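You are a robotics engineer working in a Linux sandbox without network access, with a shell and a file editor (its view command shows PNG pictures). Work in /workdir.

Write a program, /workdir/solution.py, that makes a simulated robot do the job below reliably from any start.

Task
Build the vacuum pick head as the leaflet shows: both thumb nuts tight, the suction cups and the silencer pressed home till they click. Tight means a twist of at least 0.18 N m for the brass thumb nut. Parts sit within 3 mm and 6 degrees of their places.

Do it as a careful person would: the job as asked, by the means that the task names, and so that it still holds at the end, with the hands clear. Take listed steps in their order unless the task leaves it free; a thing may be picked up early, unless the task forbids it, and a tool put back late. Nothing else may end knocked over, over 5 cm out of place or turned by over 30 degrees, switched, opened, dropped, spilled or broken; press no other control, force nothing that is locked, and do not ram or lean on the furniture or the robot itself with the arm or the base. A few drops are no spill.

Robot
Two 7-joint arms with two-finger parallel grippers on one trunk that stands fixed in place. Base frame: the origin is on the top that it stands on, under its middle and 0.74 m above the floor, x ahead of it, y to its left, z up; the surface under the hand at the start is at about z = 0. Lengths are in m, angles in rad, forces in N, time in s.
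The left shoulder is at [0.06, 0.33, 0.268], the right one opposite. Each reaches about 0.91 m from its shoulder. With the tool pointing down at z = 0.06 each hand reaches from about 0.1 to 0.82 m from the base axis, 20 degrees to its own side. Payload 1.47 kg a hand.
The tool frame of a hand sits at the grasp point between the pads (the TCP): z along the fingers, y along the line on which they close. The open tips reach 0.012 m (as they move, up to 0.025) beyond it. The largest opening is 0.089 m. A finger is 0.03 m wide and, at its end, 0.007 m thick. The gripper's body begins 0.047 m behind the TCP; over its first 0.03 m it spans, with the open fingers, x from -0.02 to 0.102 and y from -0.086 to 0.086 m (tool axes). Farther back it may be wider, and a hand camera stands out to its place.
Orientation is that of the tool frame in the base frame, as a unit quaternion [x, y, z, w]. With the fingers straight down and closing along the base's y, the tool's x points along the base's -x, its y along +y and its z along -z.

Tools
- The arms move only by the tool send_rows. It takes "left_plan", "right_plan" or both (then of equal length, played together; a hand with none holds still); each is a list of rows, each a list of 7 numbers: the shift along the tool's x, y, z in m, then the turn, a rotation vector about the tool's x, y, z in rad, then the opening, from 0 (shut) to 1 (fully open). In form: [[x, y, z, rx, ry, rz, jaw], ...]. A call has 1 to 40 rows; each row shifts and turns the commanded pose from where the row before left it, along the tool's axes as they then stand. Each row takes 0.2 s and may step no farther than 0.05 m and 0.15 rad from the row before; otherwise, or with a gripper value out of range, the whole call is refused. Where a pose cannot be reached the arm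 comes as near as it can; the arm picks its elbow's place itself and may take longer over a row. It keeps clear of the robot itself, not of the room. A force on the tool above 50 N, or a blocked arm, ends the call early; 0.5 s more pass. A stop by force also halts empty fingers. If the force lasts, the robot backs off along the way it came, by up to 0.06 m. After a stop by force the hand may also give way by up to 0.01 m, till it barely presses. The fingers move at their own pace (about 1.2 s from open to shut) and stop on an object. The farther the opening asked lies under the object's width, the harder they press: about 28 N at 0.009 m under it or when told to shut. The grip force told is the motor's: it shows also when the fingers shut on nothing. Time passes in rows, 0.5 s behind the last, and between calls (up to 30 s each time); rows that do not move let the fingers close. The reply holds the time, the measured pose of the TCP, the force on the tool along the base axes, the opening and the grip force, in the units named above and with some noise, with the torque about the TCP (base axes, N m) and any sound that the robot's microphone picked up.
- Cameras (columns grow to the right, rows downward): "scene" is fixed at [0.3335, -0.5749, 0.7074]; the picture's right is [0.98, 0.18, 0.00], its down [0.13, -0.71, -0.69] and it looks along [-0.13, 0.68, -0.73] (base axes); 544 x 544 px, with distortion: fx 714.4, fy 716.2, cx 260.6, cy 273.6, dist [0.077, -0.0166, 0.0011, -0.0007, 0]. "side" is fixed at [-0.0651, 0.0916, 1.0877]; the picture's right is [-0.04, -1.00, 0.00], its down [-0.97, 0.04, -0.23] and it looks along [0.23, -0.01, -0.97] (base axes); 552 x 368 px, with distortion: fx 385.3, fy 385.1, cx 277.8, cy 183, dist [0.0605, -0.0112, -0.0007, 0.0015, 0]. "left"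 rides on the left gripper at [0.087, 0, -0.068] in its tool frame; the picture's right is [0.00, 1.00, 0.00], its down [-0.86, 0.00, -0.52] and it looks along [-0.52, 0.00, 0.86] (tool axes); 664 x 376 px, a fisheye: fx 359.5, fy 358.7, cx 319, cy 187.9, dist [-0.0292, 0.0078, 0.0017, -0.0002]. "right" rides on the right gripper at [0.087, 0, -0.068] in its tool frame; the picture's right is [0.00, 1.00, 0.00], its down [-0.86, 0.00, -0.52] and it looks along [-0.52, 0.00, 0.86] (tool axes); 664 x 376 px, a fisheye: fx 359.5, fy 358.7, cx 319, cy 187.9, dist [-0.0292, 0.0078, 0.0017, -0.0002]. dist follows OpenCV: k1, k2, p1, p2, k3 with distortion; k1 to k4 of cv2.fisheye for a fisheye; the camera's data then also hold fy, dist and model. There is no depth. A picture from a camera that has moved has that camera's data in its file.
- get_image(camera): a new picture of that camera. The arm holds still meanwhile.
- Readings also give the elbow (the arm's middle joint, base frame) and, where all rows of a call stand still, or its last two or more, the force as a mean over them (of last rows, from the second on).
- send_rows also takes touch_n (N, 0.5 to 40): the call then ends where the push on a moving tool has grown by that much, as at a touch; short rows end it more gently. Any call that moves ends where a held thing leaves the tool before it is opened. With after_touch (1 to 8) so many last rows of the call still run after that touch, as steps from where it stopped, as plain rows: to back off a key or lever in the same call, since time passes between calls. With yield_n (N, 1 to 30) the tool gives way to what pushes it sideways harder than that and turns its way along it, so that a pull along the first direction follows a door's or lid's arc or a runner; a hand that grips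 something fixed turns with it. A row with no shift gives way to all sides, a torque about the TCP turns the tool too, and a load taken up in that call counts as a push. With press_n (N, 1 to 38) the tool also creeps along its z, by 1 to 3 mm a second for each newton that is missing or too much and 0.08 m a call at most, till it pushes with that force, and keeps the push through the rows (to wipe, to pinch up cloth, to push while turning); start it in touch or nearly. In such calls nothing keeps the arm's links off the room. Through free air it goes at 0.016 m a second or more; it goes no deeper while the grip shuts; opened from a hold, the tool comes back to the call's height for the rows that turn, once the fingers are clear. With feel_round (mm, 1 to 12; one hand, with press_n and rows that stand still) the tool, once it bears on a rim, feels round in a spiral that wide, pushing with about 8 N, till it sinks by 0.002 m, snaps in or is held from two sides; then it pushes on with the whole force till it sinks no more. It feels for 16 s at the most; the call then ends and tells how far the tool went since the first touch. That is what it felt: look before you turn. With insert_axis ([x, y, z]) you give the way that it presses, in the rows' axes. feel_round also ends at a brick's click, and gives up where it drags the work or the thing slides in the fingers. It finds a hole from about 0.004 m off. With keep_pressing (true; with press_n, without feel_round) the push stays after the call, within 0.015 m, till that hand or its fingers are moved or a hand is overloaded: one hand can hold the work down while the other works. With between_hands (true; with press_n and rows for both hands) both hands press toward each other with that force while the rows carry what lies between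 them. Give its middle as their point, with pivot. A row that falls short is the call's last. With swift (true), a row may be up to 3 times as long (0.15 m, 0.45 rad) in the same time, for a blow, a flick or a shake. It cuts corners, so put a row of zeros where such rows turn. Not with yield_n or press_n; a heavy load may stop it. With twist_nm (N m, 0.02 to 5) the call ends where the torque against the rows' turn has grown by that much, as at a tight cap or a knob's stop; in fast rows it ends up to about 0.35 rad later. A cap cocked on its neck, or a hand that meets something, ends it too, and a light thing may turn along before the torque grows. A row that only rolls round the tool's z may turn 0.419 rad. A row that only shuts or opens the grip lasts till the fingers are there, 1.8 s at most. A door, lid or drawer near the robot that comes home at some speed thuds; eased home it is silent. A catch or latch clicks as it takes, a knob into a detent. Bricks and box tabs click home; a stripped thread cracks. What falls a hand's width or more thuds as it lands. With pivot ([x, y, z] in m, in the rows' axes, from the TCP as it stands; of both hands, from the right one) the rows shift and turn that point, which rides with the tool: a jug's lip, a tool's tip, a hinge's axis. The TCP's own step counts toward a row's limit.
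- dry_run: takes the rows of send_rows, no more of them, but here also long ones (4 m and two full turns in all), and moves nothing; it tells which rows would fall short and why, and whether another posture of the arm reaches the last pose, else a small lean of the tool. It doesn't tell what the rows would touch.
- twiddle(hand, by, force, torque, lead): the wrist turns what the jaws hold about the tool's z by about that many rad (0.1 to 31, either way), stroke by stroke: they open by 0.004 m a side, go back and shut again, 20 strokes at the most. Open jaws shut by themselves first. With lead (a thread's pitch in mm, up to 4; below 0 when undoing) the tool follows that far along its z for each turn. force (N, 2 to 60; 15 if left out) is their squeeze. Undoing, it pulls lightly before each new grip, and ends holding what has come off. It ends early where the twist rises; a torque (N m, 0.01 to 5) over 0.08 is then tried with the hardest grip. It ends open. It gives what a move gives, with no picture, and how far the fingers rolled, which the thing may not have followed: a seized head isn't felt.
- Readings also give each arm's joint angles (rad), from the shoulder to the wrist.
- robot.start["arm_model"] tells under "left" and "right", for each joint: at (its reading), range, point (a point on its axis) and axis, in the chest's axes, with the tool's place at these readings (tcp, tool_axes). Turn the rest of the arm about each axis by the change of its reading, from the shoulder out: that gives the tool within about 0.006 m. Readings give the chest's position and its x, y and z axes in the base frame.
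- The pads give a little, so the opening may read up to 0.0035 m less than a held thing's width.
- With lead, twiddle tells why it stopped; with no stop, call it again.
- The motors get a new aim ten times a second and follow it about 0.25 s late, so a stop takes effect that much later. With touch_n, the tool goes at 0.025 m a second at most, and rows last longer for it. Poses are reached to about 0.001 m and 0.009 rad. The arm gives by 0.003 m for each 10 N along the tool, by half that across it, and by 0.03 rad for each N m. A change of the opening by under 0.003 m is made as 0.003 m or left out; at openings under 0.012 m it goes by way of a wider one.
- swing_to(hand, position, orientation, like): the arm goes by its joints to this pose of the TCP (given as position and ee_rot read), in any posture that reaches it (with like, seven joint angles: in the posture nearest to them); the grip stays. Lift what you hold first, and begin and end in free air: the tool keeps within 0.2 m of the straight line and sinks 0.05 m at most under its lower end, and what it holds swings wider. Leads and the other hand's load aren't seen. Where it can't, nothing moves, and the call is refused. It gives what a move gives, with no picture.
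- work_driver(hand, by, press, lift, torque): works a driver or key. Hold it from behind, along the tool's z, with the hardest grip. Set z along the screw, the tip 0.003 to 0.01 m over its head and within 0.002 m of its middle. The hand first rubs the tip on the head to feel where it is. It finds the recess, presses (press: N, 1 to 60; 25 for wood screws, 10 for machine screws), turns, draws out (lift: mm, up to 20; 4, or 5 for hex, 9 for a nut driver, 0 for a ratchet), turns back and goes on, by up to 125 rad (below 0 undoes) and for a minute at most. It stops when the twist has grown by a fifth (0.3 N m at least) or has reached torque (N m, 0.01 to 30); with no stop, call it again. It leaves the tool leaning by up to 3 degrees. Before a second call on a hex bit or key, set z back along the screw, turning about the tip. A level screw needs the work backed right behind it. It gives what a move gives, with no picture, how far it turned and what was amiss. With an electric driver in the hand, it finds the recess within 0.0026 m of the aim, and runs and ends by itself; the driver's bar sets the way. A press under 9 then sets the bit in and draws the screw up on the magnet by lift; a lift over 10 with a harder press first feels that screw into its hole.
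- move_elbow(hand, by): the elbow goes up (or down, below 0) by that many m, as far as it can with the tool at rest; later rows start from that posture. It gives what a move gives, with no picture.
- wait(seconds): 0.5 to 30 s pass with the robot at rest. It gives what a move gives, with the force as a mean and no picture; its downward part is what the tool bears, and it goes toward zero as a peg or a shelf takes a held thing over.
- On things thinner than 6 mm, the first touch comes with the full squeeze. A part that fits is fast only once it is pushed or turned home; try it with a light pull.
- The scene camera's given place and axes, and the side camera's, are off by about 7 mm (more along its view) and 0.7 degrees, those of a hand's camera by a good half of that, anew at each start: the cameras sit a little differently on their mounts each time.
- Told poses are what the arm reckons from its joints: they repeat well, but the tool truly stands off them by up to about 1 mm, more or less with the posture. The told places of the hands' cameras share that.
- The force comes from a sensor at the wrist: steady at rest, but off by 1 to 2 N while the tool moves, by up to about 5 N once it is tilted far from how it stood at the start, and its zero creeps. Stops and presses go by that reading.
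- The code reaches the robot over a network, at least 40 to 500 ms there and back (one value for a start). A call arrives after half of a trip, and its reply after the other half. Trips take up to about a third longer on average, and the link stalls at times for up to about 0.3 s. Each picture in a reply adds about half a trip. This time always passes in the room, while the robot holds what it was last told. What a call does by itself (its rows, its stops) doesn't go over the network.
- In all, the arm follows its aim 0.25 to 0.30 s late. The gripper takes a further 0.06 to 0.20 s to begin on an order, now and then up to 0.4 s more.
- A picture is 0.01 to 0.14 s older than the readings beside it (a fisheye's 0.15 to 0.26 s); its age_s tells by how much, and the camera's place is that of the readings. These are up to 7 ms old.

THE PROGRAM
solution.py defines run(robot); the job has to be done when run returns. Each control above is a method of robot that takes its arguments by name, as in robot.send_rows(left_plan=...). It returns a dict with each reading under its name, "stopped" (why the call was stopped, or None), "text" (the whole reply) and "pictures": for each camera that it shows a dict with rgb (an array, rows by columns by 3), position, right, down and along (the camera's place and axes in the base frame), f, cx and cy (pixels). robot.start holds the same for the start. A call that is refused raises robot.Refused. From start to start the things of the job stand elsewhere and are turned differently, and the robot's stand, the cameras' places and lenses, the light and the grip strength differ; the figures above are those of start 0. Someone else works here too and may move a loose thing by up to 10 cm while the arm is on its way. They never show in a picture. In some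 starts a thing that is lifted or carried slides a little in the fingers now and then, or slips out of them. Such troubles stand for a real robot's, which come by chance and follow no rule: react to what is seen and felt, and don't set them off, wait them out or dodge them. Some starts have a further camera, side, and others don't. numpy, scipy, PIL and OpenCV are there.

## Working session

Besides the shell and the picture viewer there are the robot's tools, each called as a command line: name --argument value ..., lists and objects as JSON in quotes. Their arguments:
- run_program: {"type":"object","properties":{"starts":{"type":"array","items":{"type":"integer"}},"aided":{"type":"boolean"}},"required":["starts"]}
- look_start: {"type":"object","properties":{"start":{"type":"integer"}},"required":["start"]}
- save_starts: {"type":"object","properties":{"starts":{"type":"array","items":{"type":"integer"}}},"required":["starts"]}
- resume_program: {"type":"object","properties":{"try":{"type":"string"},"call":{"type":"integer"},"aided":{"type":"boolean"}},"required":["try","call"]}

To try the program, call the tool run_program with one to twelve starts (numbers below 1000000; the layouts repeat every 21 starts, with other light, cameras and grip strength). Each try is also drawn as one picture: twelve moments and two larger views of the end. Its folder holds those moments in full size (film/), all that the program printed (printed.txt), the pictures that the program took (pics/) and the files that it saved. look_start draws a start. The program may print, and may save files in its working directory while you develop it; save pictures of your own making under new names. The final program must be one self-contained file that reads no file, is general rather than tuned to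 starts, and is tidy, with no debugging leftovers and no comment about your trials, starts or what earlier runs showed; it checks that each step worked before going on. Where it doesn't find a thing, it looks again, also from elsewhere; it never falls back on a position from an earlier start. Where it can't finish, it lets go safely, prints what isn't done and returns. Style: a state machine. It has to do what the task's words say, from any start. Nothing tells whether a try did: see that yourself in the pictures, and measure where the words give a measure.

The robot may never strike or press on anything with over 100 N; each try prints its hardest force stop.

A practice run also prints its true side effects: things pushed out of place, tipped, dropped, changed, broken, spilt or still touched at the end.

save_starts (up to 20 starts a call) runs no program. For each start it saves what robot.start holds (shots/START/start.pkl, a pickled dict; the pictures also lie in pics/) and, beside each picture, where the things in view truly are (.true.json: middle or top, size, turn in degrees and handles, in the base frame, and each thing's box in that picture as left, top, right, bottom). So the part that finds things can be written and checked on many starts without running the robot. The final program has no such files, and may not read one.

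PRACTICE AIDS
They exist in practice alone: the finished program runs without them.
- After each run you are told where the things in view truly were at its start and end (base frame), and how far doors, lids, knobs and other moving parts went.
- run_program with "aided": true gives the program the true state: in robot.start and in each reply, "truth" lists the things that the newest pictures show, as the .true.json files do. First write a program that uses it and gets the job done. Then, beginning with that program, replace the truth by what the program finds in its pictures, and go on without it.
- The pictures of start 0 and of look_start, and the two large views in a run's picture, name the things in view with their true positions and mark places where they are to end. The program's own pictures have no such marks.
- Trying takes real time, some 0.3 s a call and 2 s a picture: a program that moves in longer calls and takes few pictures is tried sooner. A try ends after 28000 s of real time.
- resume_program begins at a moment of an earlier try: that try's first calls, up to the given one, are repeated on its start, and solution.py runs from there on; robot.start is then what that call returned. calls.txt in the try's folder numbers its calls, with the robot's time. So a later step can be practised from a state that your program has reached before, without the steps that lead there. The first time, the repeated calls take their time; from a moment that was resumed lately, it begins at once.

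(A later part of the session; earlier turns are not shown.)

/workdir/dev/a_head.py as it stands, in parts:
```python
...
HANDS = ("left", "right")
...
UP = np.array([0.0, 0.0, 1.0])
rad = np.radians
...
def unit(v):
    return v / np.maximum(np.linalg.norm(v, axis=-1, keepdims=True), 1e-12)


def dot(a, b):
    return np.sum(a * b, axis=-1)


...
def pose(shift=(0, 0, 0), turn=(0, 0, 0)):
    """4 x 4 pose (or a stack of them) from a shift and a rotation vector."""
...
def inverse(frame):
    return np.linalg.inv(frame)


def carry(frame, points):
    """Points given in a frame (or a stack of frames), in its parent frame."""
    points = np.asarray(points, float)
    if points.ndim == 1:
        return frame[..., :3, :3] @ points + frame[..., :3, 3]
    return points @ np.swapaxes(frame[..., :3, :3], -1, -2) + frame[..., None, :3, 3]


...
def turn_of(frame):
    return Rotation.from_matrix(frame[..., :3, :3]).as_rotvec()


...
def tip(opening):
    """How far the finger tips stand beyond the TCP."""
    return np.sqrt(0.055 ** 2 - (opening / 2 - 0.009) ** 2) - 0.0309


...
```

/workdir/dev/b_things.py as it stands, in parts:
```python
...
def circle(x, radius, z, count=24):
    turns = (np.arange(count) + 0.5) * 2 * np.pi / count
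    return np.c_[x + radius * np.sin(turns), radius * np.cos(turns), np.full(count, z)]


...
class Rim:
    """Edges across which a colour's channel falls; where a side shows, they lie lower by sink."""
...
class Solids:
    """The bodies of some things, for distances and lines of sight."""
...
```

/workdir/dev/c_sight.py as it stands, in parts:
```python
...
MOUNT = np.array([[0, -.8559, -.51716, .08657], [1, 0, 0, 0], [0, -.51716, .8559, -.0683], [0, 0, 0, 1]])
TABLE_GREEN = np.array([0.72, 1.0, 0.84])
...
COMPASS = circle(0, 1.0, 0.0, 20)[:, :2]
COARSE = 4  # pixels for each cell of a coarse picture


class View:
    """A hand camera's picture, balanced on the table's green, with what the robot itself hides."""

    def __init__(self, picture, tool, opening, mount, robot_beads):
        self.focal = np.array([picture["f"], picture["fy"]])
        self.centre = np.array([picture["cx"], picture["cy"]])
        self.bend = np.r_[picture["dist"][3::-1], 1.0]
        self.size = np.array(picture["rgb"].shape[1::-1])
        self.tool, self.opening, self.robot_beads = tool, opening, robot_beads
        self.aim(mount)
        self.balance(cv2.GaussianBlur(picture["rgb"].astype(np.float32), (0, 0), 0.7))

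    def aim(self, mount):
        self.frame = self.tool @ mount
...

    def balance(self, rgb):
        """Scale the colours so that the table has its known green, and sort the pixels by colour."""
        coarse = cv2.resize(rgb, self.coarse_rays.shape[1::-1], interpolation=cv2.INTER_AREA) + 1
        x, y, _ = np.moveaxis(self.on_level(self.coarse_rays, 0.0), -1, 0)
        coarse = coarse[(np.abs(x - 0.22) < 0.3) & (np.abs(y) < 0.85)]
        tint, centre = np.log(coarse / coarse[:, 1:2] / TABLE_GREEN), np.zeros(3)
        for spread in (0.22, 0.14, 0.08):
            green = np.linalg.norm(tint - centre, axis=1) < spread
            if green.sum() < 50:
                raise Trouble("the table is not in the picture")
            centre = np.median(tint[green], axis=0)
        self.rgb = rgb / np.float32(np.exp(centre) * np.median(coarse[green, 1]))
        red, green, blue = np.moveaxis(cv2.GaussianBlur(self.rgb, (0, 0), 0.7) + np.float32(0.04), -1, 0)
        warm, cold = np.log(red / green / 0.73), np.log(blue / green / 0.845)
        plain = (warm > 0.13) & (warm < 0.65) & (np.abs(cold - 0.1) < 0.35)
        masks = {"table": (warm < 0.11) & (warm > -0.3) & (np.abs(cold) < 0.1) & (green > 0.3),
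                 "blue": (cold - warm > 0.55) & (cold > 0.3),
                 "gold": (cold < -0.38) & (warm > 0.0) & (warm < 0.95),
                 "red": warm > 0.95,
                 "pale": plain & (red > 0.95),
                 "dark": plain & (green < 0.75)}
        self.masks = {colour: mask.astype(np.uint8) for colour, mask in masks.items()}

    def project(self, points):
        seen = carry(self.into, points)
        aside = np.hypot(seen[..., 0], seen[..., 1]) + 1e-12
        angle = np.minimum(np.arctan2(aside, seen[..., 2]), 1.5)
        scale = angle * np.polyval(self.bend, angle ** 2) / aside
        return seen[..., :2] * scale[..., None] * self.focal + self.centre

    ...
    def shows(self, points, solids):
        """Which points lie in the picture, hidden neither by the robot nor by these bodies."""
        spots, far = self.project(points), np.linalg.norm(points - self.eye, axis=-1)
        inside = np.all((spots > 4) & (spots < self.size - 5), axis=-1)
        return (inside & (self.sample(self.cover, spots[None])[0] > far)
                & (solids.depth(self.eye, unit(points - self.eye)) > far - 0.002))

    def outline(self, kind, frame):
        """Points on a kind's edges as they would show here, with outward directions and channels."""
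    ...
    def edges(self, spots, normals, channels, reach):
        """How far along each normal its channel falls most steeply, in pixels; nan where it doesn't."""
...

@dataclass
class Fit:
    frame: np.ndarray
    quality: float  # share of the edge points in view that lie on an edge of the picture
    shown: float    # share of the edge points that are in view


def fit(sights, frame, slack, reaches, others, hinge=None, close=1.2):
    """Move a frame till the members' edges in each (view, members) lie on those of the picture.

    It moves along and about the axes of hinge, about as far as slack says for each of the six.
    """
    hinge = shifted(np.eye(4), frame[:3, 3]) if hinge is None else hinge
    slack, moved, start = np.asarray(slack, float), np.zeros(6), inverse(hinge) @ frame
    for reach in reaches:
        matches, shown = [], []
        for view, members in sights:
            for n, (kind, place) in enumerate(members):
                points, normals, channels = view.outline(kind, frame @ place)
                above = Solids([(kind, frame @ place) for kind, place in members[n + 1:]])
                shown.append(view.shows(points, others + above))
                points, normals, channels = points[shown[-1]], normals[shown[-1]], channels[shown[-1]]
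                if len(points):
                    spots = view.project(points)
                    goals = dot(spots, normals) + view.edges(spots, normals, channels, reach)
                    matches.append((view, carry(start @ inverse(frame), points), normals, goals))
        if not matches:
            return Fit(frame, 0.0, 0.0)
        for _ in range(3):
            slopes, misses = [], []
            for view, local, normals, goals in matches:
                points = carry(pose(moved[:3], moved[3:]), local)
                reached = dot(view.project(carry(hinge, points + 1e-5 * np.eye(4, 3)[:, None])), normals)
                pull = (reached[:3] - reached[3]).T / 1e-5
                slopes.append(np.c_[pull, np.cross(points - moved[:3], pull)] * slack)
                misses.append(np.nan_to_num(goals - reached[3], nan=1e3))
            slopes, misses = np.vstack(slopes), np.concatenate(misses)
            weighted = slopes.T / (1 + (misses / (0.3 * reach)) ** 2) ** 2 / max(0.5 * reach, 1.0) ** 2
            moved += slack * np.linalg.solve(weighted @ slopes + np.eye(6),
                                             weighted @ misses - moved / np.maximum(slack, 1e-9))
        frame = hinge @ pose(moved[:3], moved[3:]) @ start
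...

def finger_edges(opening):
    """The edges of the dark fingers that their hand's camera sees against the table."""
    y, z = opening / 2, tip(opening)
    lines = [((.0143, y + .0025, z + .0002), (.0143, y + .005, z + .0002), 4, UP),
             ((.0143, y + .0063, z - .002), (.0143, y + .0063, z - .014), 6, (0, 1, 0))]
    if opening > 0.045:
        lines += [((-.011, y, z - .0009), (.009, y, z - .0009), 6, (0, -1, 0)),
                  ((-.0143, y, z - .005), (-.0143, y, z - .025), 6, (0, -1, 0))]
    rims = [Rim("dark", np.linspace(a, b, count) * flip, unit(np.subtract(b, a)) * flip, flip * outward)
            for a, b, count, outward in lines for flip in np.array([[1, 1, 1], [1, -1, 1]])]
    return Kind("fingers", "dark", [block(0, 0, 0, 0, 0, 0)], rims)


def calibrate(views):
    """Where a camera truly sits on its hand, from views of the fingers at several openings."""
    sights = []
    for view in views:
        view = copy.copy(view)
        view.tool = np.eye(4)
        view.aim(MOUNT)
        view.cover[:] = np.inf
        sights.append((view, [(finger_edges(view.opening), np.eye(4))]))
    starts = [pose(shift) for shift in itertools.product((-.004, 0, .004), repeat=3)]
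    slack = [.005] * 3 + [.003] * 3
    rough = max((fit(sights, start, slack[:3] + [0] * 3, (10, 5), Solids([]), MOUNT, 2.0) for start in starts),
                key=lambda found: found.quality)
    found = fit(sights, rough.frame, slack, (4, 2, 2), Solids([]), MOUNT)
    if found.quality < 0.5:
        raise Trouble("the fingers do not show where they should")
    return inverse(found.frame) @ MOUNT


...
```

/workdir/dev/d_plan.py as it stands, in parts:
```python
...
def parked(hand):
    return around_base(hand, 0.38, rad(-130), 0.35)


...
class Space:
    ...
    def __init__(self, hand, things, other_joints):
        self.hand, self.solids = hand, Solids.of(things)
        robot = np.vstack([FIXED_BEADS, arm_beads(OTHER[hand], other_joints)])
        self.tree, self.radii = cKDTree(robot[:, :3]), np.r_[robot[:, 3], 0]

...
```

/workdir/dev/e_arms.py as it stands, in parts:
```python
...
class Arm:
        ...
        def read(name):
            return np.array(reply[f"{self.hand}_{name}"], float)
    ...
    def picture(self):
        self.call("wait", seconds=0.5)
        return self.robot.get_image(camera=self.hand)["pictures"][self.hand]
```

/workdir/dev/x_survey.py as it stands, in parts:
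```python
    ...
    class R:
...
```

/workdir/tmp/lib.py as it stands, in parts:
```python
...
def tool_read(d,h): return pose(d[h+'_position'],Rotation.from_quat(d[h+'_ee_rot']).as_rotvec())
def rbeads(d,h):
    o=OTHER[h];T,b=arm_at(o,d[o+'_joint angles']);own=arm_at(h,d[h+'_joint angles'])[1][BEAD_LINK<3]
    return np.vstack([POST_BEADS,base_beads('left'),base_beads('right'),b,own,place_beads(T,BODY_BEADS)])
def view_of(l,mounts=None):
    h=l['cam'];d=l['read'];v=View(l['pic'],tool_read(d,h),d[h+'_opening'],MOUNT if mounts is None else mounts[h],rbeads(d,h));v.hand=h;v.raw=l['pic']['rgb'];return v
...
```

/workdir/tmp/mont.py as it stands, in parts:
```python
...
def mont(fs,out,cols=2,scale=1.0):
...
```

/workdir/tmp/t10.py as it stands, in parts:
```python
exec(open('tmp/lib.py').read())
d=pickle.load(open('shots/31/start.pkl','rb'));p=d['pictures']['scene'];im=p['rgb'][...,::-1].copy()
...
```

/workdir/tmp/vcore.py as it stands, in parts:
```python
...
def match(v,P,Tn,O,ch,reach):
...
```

View /workdir/tmp/m.png

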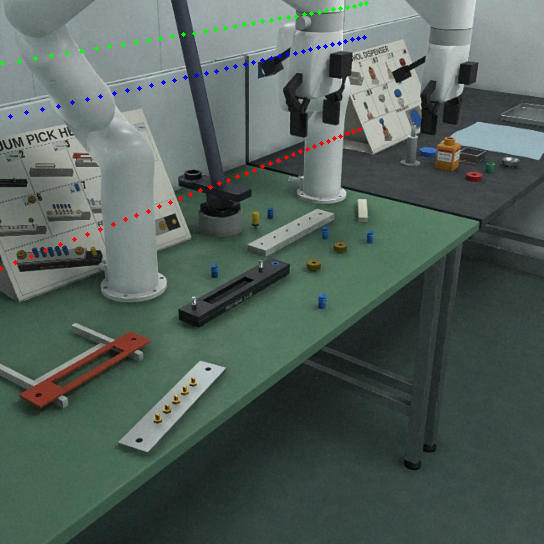

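```bash
cd /workdir; python - <<'E'
import re
s=open('dev/c_sight.py').read()
# per-camera table colour
s=s.replace('''COARSE = 4  # pixels for each cell of a coarse picture

''','''COARSE = 4  # pixels for each cell of a coarse picture


def table_colour(pictures):
    """The table's colour in one camera: the greenest large part of its pictures."""
    pixels = np.vstack([picture["rgb"][::8, ::8].reshape(-1, 3) for picture in pictures]) + 1.0
    pixels = pixels[pixels[:, 1] > np.percentile(pixels[:, 1], 30)]
    greenness = np.log(pixels) @ [-1, 2, -1]
    return np.median(pixels[greenness > 0.8 * np.percentile(greenness, 85)], axis=0)

''')
s=s.replace("def __init__(self, picture, tool, opening, mount, robot_beads):","def __init__(self, picture, tool, opening, mount, table, robot_beads):")
s=s.replace("(0, 0), 0.7))\n\n    def aim","(0, 0), 0.7), table)\n\n    def aim")
a=s.index("    def balance");b=s.index("        red, green, blue =")
s=s[:a]+'''    def balance(self, rgb, table):
        """Scale the colours so that the table has its known green, and sort the pixels by colour."""
        coarse = (cv2.resize(rgb, self.coarse_rays.shape[1::-1], interpolation=cv2.INTER_AREA) + 1) / table
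        alike = np.linalg.norm(np.log(coarse / coarse[..., 1:2]), axis=-1) < 0.08
        light = np.median(np.r_[coarse[alike, 1], np.ones(200)])
        self.rgb = rgb * np.float32(TABLE_GREEN / table / light)
'''+s[b:]
a=s.index("@dataclass\nclass Fit");b=s.index("def finger_edges")
s=s[:a]+'''@dataclass
class Fit:
    frame: np.ndarray
    quality: float  # share of the edge points in view that lie on an edge of the picture
    shown: float    # share of the edge points that are in view


def fit(sights, frame, slack, reaches, others, hinge=None, close=1.2):
    """Move a frame till the members' edges in each (view, members) lie on those of the picture.

    It moves along and about the axes of hinge, about as far as slack says for each of the six.
    The shares count for the worse of the hinge's x and y, so that a bar's ends weigh as its sides do.
    """
    hinge = frame if hinge is None else hinge
    slack, moved, start = np.asarray(slack, float), np.zeros(6), inverse(hinge) @ frame
    for reach in reaches:
        matches = []
        for view, members in sights:
            for n, (kind, place) in enumerate(members):
                points, normals, channels = view.outline(kind, frame @ place)
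                shown = view.shows(points, others + Solids([(k, frame @ p) for k, p in members[n + 1:]]))
                spots = view.project(points)
                goals = dot(spots, normals) + view.edges(spots, normals, channels, reach)
                matches.append((view, carry(start @ inverse(frame), points), normals, goals, shown))
        shown = np.concatenate([match[-1] for match in matches])
        if shown.sum() < 5:
            return Fit(frame, 0.0, 0.0)
        for _ in range(3):
            slopes, misses = [], []
            for view, local, normals, goals, _ in matches:
                points = carry(pose(moved[:3], moved[3:]), local)
                reached = dot(view.project(carry(hinge, points + 1e-5 * np.eye(4, 3)[:, None])), normals)
                pull = (reached[:3] - reached[3]).T / 1e-5
                slopes.append(np.c_[pull, np.cross(points - moved[:3], pull)])
                misses.append(goals - reached[3])
            slopes, misses = np.vstack(slopes), np.nan_to_num(np.concatenate(misses), nan=1e3)
            trust = shown / (1 + (misses / (0.3 * reach)) ** 2) ** 2 / max(0.5 * reach, 1.0) ** 2
            weighted = (slopes * slack).T * trust
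            moved += slack * np.linalg.solve(weighted @ (slopes * slack) + np.eye(6),
                                             weighted @ misses - moved / np.maximum(slack, 1e-9))
        frame = hinge @ pose(moved[:3], moved[3:]) @ start
    bearing = unit(slopes[:, :2]) ** 2
    return Fit(frame, np.min((shown & (np.abs(misses) < close)) @ bearing / (shown @ bearing + 0.3)),
               np.min(shown @ bearing / bearing.sum(axis=0)) * len(sights))


'''+s[b:]
open('dev/c_sight.py','w').write(s)
s=open('dev/d_plan.py').read()
s=s.replace("rad(-130), 0.35)","rad(-130), 0.4)")
open('dev/d_plan.py','w').write(s)
s=open('tmp/lib.py').read()
a=s.index("def view_of");b=s.index("PAL=")
s=s[:a]+'''def view_of(l,mounts=None,cols=None):
    h=l['cam'];d=l['read'];v=View(l['pic'],tool_read(d,h),d[h+'_opening'],MOUNT if mounts is None else mounts[h],cols[h] if cols else table_colour([l['pic']]),rbeads(d,h));v.hand=h;v.raw=l['pic']['rgb'];return v
def survey_log(s): return pickle.load(open(glob.glob(f'/workdir/runs/0[01][09]_start{s}/log.pkl')[0],'rb'))
def colours_of(L): return {h:table_colour([l['pic'] for l in L if l['cam']==h]) for h in HANDS if any(l['cam']==h for l in L)}
'''+s[b:]
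open('tmp/lib.py','w').write(s)
E
cat > tmp/t11.py <<'E'
exec(open('tmp/lib.py').read())
M={}
_fit=fit
def fit(*a,**k):
    global lastfit
    lastfit=_fit(*a,**k);return lastfit
for s in range(21,42):
    L=survey_log(s);C=colours_of(L);M[s]={};out=''
    for h in HANDS:
        t=time.time()
        try: m=calibrate([view_of(l,None,C) for l in L if l['cam']==h])
        except Trouble as e: m=MOUNT
        M[s][h]=m;D=inverse(MOUNT)@m
        out+=f" {h[0]} {C[h].round().astype(int)} q{lastfit.quality:.2f} {(D[:3,3]*1e3).round(1)} {(turn_of(D)*1e3).round(0)} {time.time()-t:.1f}s"
    print(s,out)
pickle.dump(M,open('tmp/mounts.pkl','wb'))
E
python tmp/t11.py
```

```text
21  l [105 144 117] q0.56 [ 3.   2.2 -2.7] [-0.  0.  3.] 0.3s r [ 89 126 101] q0.64 [ 1.3  1.8 -3.2] [-0.  0.  1.] 0.3s
22  l [ 86 119 103] q0.57 [ 3.  -3.8 -4.7] [-0. -0.  1.] 0.3s r [ 84 124 108] q0.54 [ 3.   1.6 -5.5] [-0.  0. -1.] 0.3s
23  l [ 76 107  89] q0.39 [0. 0. 0.] [-0.  0.  0.] 0.3s r [68 94 76] q0.51 [ 4.7 -0.8  2. ] [-0.  0. -1.] 0.3s
24  l [ 99 138 113] q0.16 [0. 0. 0.] [-0.  0.  0.] 0.3s r [ 96 134 110] q0.33 [0. 0. 0.] [-0.  0.  0.] 0.3s
25  l [ 96 134 111] q0.57 [ 1.1 -2.5  4.1] [-0. -0.  1.] 0.3s r [ 96 132 111] q0.63 [-2.8 -3.4 -0.1] [0. 1. 2.] 0.3s
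26  l [109 151 122] q0.58 [4.2 0.1 1.7] [-0.  0.  4.] 0.3s r [ 95 133 106] q0.56 [1.6 0.5 1.3] [-0.  0.  4.] 0.3s
27  l [ 90 123 103] q0.62 [-0.9  0.1  5.7] [-0.  0.  1.] 0.6s r [111 153 130] q0.59 [-2.  -0.6 -3.9] [ 0.  0. -1.] 0.4s
28  l [ 75 110  90] q0.40 [0. 0. 0.] [-0.  0.  0.] 0.4s r [113 159 132] q0.59 [0.5 0.5 3.9] [-0. -0. -1.] 0.4s
29  l [ 87 124 104] q0.56 [ 0.   0.6 -9.6] [-0. -1. -2.] 0.4s r [ 87 121 100] q0.62 [ 2.5 -3.9 -5.5] [-0.  0.  1.] 0.3s
30  l [102 145 128] q0.60 [-3.6  4.   6.9] [-0. -1. -0.] 0.3s r [106 145 122] q0.63 [-1.5  0.3  8. ] [-0.  0.  0.] 0.4s
31  l [ 80 114  95] q0.60 [ 2.8 -2.7  3.5] [-0. -0.  1.] 0.4s r [ 71 104  89] q0.61 [-0.2 -0.4 -0. ] [-0.  0.  0.] 0.4s
32  l [ 95 133 112] q0.21 [0. 0. 0.] [-0.  0.  0.] 0.4s r [ 85 121 105] q0.63 [ 0.2 -4.5  1. ] [-0. -1. -3.] 0.4s
33  l [ 92 128 114] q0.57 [ 1.  -2.2  4.6] [ 0. -0. -0.] 0.4s r [ 80 112  95] q0.42 [0. 0. 0.] [-0.  0.  0.] 0.4s
34  l [ 71 100  84] q0.25 [0. 0. 0.] [-0.  0.  0.] 0.4s r [ 78 111  95] q0.59 [ 3.6  3.8 -3.8] [-0. -1.  1.] 0.4s
35  l [100 142 118] q0.62 [-0.4 -1.8  1.5] [-0.  0.  1.] 0.5s r [ 95 138 118] q0.57 [ 1.7  0.5 -3.5] [-0.  0.  3.] 0.4s
36  l [ 87 132 114] q0.61 [-1.6  0.7 -2.5] [ 0.  0. -2.] 0.3s r [ 94 137 114] q0.65 [-0.5  1.7 -8.9] [-0.  1.  3.] 0.6s
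37  l [ 94 128 106] q0.64 [-2.   0.5 -4.4] [-0.  1. -1.] 0.3s r [37 50 39] q0.60 [-0.   2.2 -1.5] [-0.  0.  0.] 0.4s
38  l [111 152 124] q0.19 [0. 0. 0.] [-0.  0.  0.] 0.3s r [ 84 121 103] q0.64 [-2.6  2.5 -1.7] [0. 1. 4.] 0.4s
39  l [ 90 128 108] q0.56 [-1.8  1.2 -3.4] [-0.  1.  1.] 0.4s r [ 85 119  97] q0.65 [-0.9 -0.2 -1. ] [ 0. -0. -1.] 0.4s
40  l [105 143 122] q0.58 [ 0.7 -1.8 -6. ] [-0.  0.  4.] 0.3s r [ 99 129 109] q0.57 [ 0.2  0.2 -5.5] [ 0. -0. -4.] 0.3s
41  l [ 79 119 103] q0.44 [0. 0. 0.] [-0.  0.  0.] 0.3s r [ 79 111  96] q0.43 [0. 0. 0.] [-0.  0.  0.] 0.3s
```

```bash
cd /workdir; cat > tmp/t12.py <<'E'
exec(open('tmp/lib.py').read())
_fit=fit
def fit(*a,**k):
    global lastfit
    lastfit=_fit(*a,**k);return lastfit
ims=[]
for s,h in ((21,'right'),(24,'left'),(37,'right')):
    L=survey_log(s);C=colours_of(L);V=[view_of(l,None,C) for l in L if l['cam']==h]
    try: calibrate(V)
    except Trouble: pass
    for v in V:
        v.tool=np.eye(4);v.aim(MOUNT);v.cover[:]=np.inf
        K=2;im=cv2.resize(np.clip(v.raw[...,::-1]*1.8,0,255).astype(np.uint8),None,fx=K,fy=K,interpolation=cv2.INTER_CUBIC)
        p,n,c=v.outline(finger_edges(v.opening),lastfit.frame);u=v.project(p);e=v.edges(u,n,c,3)
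        for a,b in zip(u,e): cv2.circle(im,tuple(np.round((a+.5)*K-.5).astype(int)),2,(0,255,0) if abs(b)<1.2 else (0,0,255),-1)
        x0=int(u[:,0].min()*K)-60
        ims.append(im[400:752,x0:x0+300]); print(s,round(v.opening,4),e.round(1)[:20] if v.opening<.045 else e.round(1)[20:])
mont(ims,'tmp/m.png',4,1.0)
E
python tmp/t12.py | head -8
```

```text
21 0.0 [-0.3 -0.3 -0.3 -0.2 -0.3 -0.3 -0.3 -0.2 -0.4 -0.5 -0.6 -0.8 -0.4 -0.4
 -0.4 -0.6 -0.9 -0.4 -0.5 -0.8]
21 0.03 [0.6 0.5 0.6 0.6 0.4 0.5 0.6 0.6 3.2 3.2 nan nan nan nan 3.2 nan 3.2 nan
 nan nan]
21 0.06 [ 0.2  0.3  0.1  0.3  0.1 -0.1 -0.1  0.   0.   0.1 -0.   0.1  0.1  0.1
  0.1 -0.1 -0.1 -0.  -0.1  0.  -0.   0.3  0.1  0.1]
21 0.0888 [ 0.1 -0.   0.1 -0.1  0.2 -0.1  nan  0.1  0.   0.   0.1  0.1 -0.1 -0.3
 -0.1 -0.2 -0.2 -0.4 -0.3 -0.1 -0.3 -0.3 -0.1 -0.1]
```

View /workdir/tmp/m.png

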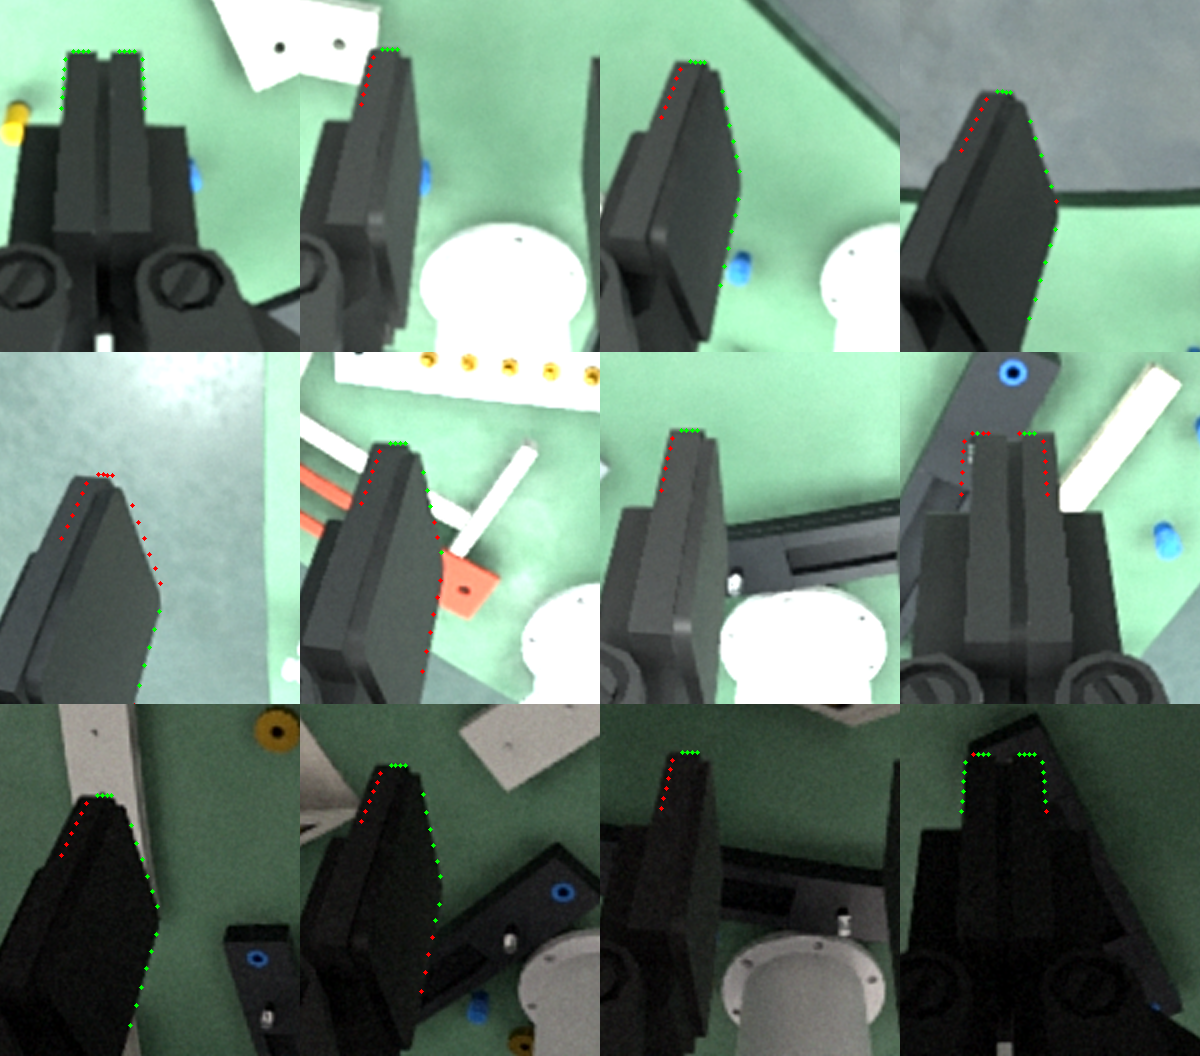

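```bash
cd /workdir; sed -i 's/((.0143, y + .0063, z - .002), (.0143, y + .0063, z - .014), 6, (0, 1, 0))/((.0143, y + .0073, z - .002), (.0143, y + .0073, z - .014), 6, (0, 1, 0))/; s/((.0143, y + .0025, z + .0002), (.0143, y + .005, z + .0002), 4, UP)/((.0143, y + .003, z + .0002), (.0143, y + .006, z + .0002), 4, UP)/' dev/c_sight.py
cat > tmp/t11.py <<'E'
exec(open('tmp/lib.py').read())
M={};R={}
_fit=fit
def fit(*a,**k):
    global lastfit
    lastfit=_fit(*a,**k);return lastfit
Q=[]
for s in range(21,42):
    L=survey_log(s);C=colours_of(L);M[s]={};out=''
    for h in HANDS:
        V=[view_of(l,None,C) for l in L if l['cam']==h and l['read'][h+'_opening']>.01]
        try: m=calibrate(V)
        except Trouble as e: m=MOUNT
        M[s][h]=m;D=inverse(MOUNT)@m;Q.append(round(lastfit.quality,2))
        for v in V:
            v.tool=np.eye(4);v.aim(MOUNT)
            p,n,c=v.outline(finger_edges(v.opening),lastfit.frame);R.setdefault(round(v.opening,2),[]).append(v.edges(v.project(p),n,c,3))
print(np.array(Q))
for k,r in R.items():
    r=np.array(r);print(k,np.nanmedian(r,0).round(1),np.nanmedian(abs(r-np.nanmedian(r,0))).round(2))
D=np.array([inverse(MOUNT)@m for s in M for m in M[s].values()]);print((D[:,:3,3]*1e3).mean(0).round(1),(D[:,:3,3]*1e3).std(0).round(1),(turn_of(D)*1e3).std(0).round(1))
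pickle.dump(M,open('tmp/mounts.pkl','wb'))
E
python tmp/t11.py
```

```text
[0.74 0.79 0.75 0.79 0.68 0.66 0.68 0.86 0.7  0.72 0.66 0.67 0.7  0.78
 0.75 0.68 0.88 0.84 0.7  0.73 0.69 0.69 0.29 0.77 0.68 0.63 0.73 0.64
 0.75 0.67 0.81 0.87 0.77 0.77 0.28 0.76 0.82 0.87 0.75 0.76 0.85 0.8 ]
0.09 [-0.7 -0.7 -0.6 -0.6 -0.6 -0.7 -0.6 -0.6  2.2  2.2  2.3  2.3  2.4  2.5
  2.   2.1  2.1  2.1  2.2  2.2 -0.   0.   0.   0.   0.   0.  -0.1  0.
 -0.   0.1  0.1  0.1 -0.   0.1  0.   0.  -0.1 -0.1 -0.   0.   0.   0.
  0.1  0.1] 0.19
0.06 [-0.1 -0.  -0.  -0.1 -0.  -0.  -0.   0.   1.1  1.2  1.3  1.2  1.3  1.3
  1.1  1.1  1.1  1.2  1.2  1.3  0.3  0.3  0.3  0.3  0.3  0.3  0.2  0.2
  0.2  0.3  0.2  0.3  0.3  0.2  0.3  0.2  0.3  0.1  0.1  0.2  0.2  0.2
  0.2  0.3] 0.18
0.03 [0.  0.  0.  0.  0.  0.1 0.1 0.1 0.3 0.4 0.4 0.4 0.5 0.5 0.3 0.3 0.3 0.3
 0.4 0.3] 0.22
[ 0.2 -0.2 -0.9] [2.  2.1 4.6] [0.2 0.5 1.4]
```

```bash
cd /workdir; cat > tmp/t13.py <<'E'
exec(open('tmp/lib.py').read())
from scipy.optimize import least_squares
M=pickle.load(open('tmp/mounts.pkl','rb'));obs=[];cams=[]
for s in range(21,42):
    L=survey_log(s);C=colours_of(L)
    for h in HANDS:
        if M[s][h] is MOUNT or np.allclose(M[s][h],MOUNT): continue
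        cams.append(inverse(MOUNT)@M[s][h])
        for l in L:
            if l['cam']!=h or l['read'][h+'_opening']<.01: continue
            v=view_of(l,None,C);v.tool=np.eye(4);v.aim(M[s][h]);k=finger_edges(v.opening)
            p,n,c=v.outline(k,np.eye(4));u=v.project(p);e=v.edges(u,n,c,4)
            typ=np.concatenate([np.full(len(r.points),i//2) for i,r in enumerate(k.rims)]);ok=np.isfinite(e)
            v.rgb=v.cover=v.masks=v.coarse_rays=v.raw=None
            obs.append((len(cams)-1,v,p[ok],n[ok],(dot(u,n)+e)[ok],typ[ok]))
names='xa za yb yc zc xd dz30 dz89 dy30 dy89'.split()
prior=np.array([.002,.002,.002,.0003,.002,.0003,.001,.001,float(sys.argv[1]),float(sys.argv[1])])
def res(x,full=False):
    g=dict(zip(names,x[:10]*prior));cam=x[10:].reshape(-1,6)*[.0022,.0022,.0045,.0039,.0039,.0039];out=[];T=MOUNT@pose(cam[:,:3],cam[:,3:])
    for c,v,p,n,goal,typ in obs:
        sg=np.sign(p[:,1]);q=p.copy();w=round(v.opening,2)
        q[:,0]+=g['xa']*(typ<2)+g['xd']*(typ==3);q[:,2]+=g['za']*(typ==0)+g['zc']*(typ==2)+{.03:g['dz30'],.06:0,.09:g['dz89']}[w]
        q[:,1]+=sg*(g['yb']*(typ==1)+g['yc']*(typ>1)+{.03:g['dy30'],.06:0,.09:g['dy89']}[w])
        v.into=inverse(T[c]);out.append((goal-dot(v.project(q),n))/.5)
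    if full: return out,g,cam
    r=np.concatenate(out);return np.r_[r/(1+r**2/2)**.5,x]
x=np.r_[np.zeros(10),np.concatenate([np.r_[D[:3,3],turn_of(D)]/[.0022,.0022,.0045,.0039,.0039,.0039] for D in cams])]
from scipy.sparse import lil_matrix
N=sum(len(o[2]) for o in obs);S=lil_matrix((N+len(x),len(x)));i=0
for o in obs: S[i:i+len(o[2]),:10]=1;S[i:i+len(o[2]),10+6*o[0]:16+6*o[0]]=1;i+=len(o[2])
for j in range(len(x)): S[N+j,j]=1
r=least_squares(res,x,jac_sparsity=S,max_nfev=40,tr_options=dict(atol=1e-10,btol=1e-10));out,g,cam=res(r.x,True)
print(r.cost,{k:round(v*1e3,2) for k,v in g.items()});print((cam*1e3).mean(0).round(1),(cam*1e3).std(0).round(1))
for w in(.03,.06,.09):
    print(w,[round(float(np.median(np.concatenate([e[o[5]==t] for e,o in zip(out,obs) if round(o[1].opening,2)==w]+[[0]]))*.5),2) for t in range(4)])
print(np.median(abs(np.concatenate(out)))*.5)
E
python tmp/t13.py .001; python tmp/t13.py .00001
```

```text
344.74206241670464 {'xa': np.float64(1.57), 'za': np.float64(-1.61), 'yb': np.float64(-0.67), 'yc': np.float64(-0.24), 'zc': np.float64(0.66), 'xd': np.float64(-0.08), 'dz30': np.float64(-0.04), 'dz89': np.float64(-0.01), 'dy30': np.float64(0.16), 'dy89': np.float64(-0.02)}
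[ 0.2 -0.2  0.2  0.2  0.1  0. ] [2.  2.1 4.7 2.  2.9 3.2]
0.03 [0.01, -0.01, 0.0, 0.0]
0.06 [0.01, 0.01, 0.0, 0.01]
0.09 [0.01, 0.0, -0.01, -0.0]
0.11590604869959975
358.4831994938735 {'xa': np.float64(1.38), 'za': np.float64(-1.28), 'yb': np.float64(-0.42), 'yc': np.float64(-0.14), 'zc': np.float64(0.75), 'xd': np.float64(-0.15), 'dz30': np.float64(-0.01), 'dz89': np.float64(-0.06), 'dy30': np.float64(0.02), 'dy89': np.float64(0.02)}
[ 0.2 -0.2 -0.1  0.5  0.1  0. ] [2.  2.1 4.8 2.  2.9 3.2]
0.03 [0.01, 0.04, 0.0, 0.0]
0.06 [0.01, -0.08, -0.0, 0.02]
0.09 [0.01, 0.05, 0.0, -0.01]
0.1208972697490367
```

```bash
cd /workdir; python - <<'E'
s=open('dev/c_sight.py').read()
a=s.index("    y, z = opening / 2, tip(opening)\n    lines");b=s.index("    rims = [Rim(\"dark\", np.linspace")
s=s[:a]+'''    y, z = opening / 2 - 0.0001, tip(opening)
    lines = [((.0157, y + .003, z - .0011), (.0157, y + .0055, z - .0011), 4, UP),
             ((.0157, y + .007, z - .003), (.0157, y + .007, z - .015), 6, (0, 1, 0))]
    if opening > 0.045:
        lines += [((-.011, y, z - .00015), (.009, y, z - .00015), 6, (0, -1, 0)),
                  ((-.01445, y, z - .005), (-.01445, y, z - .025), 6, (0, -1, 0))]
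'''+s[b:]
s=s.replace('''    slack = [.005] * 3 + [.003] * 3
    rough = max((fit(sights, start, slack[:3] + [0] * 3, (10, 5), Solids([]), MOUNT, 2.0) for start in starts),
                key=lambda found: found.quality)
    found = fit(sights, rough.frame, slack, (4, 2, 2), Solids([]), MOUNT)
''','''    rough = max((fit(sights, start, [.005] * 3 + [0] * 3, (12, 6, 3), Solids([]), MOUNT) for start in starts),
                key=lambda found: found.quality)
    found = fit(sights, rough.frame, [.005] * 3 + [.01] * 3, (4, 2, 2), Solids([]), MOUNT)
''')
open('dev/c_sight.py','w').write(s)
E
python tmp/t11.py
```

```text
[0.96 0.98 0.91 0.94 0.84 0.84 0.93 0.97 0.87 0.98 0.92 0.98 0.96 0.93
 0.92 0.93 0.97 0.97 0.98 0.98 0.91 0.86 0.94 0.98 0.92 0.83 0.99 0.93
 0.96 0.88 0.95 0.99 0.95 0.95 0.85 0.95 0.97 0.99 0.93 0.95 0.97 0.98]
0.09 [-0.1 -0.  -0.1 -0.  -0.  -0.  -0.  -0.   0.1  0.1  0.1  0.2  0.2  0.2
  0.   0.   0.1  0.   0.   0.1 -0.1 -0.1 -0.1 -0.1 -0.1 -0.1 -0.1 -0.1
 -0.  -0.   0.   0.   0.   0.  -0.   0.   0.  -0.1 -0.   0.   0.   0.
  0.1  0. ] 0.1
0.06 [ 0.   0.   0.   0.   0.1  0.1  0.1  0.1 -0.1 -0.1 -0.1 -0.1 -0.1 -0.1
 -0.1 -0.1 -0.1 -0.1 -0.1 -0.1  0.1  0.1  0.2  0.1  0.2  0.2 -0.   0.
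  0.   0.   0.   0.1  0.1  0.2  0.1  0.2  0.2  0.2  0.  -0.   0.1  0.1
  0.1  0.1] 0.11
0.03 [ 0.   0.   0.   0.  -0.1  0.1  0.   0.  -0.   0.   0.   0.   0.   0.
  0.1  0.1  0.1  0.1  0.1  0.1] 0.13
[ 0.  -0.4  0.3] [2.1 2.2 5.2] [2.4 3.  3.3]
```

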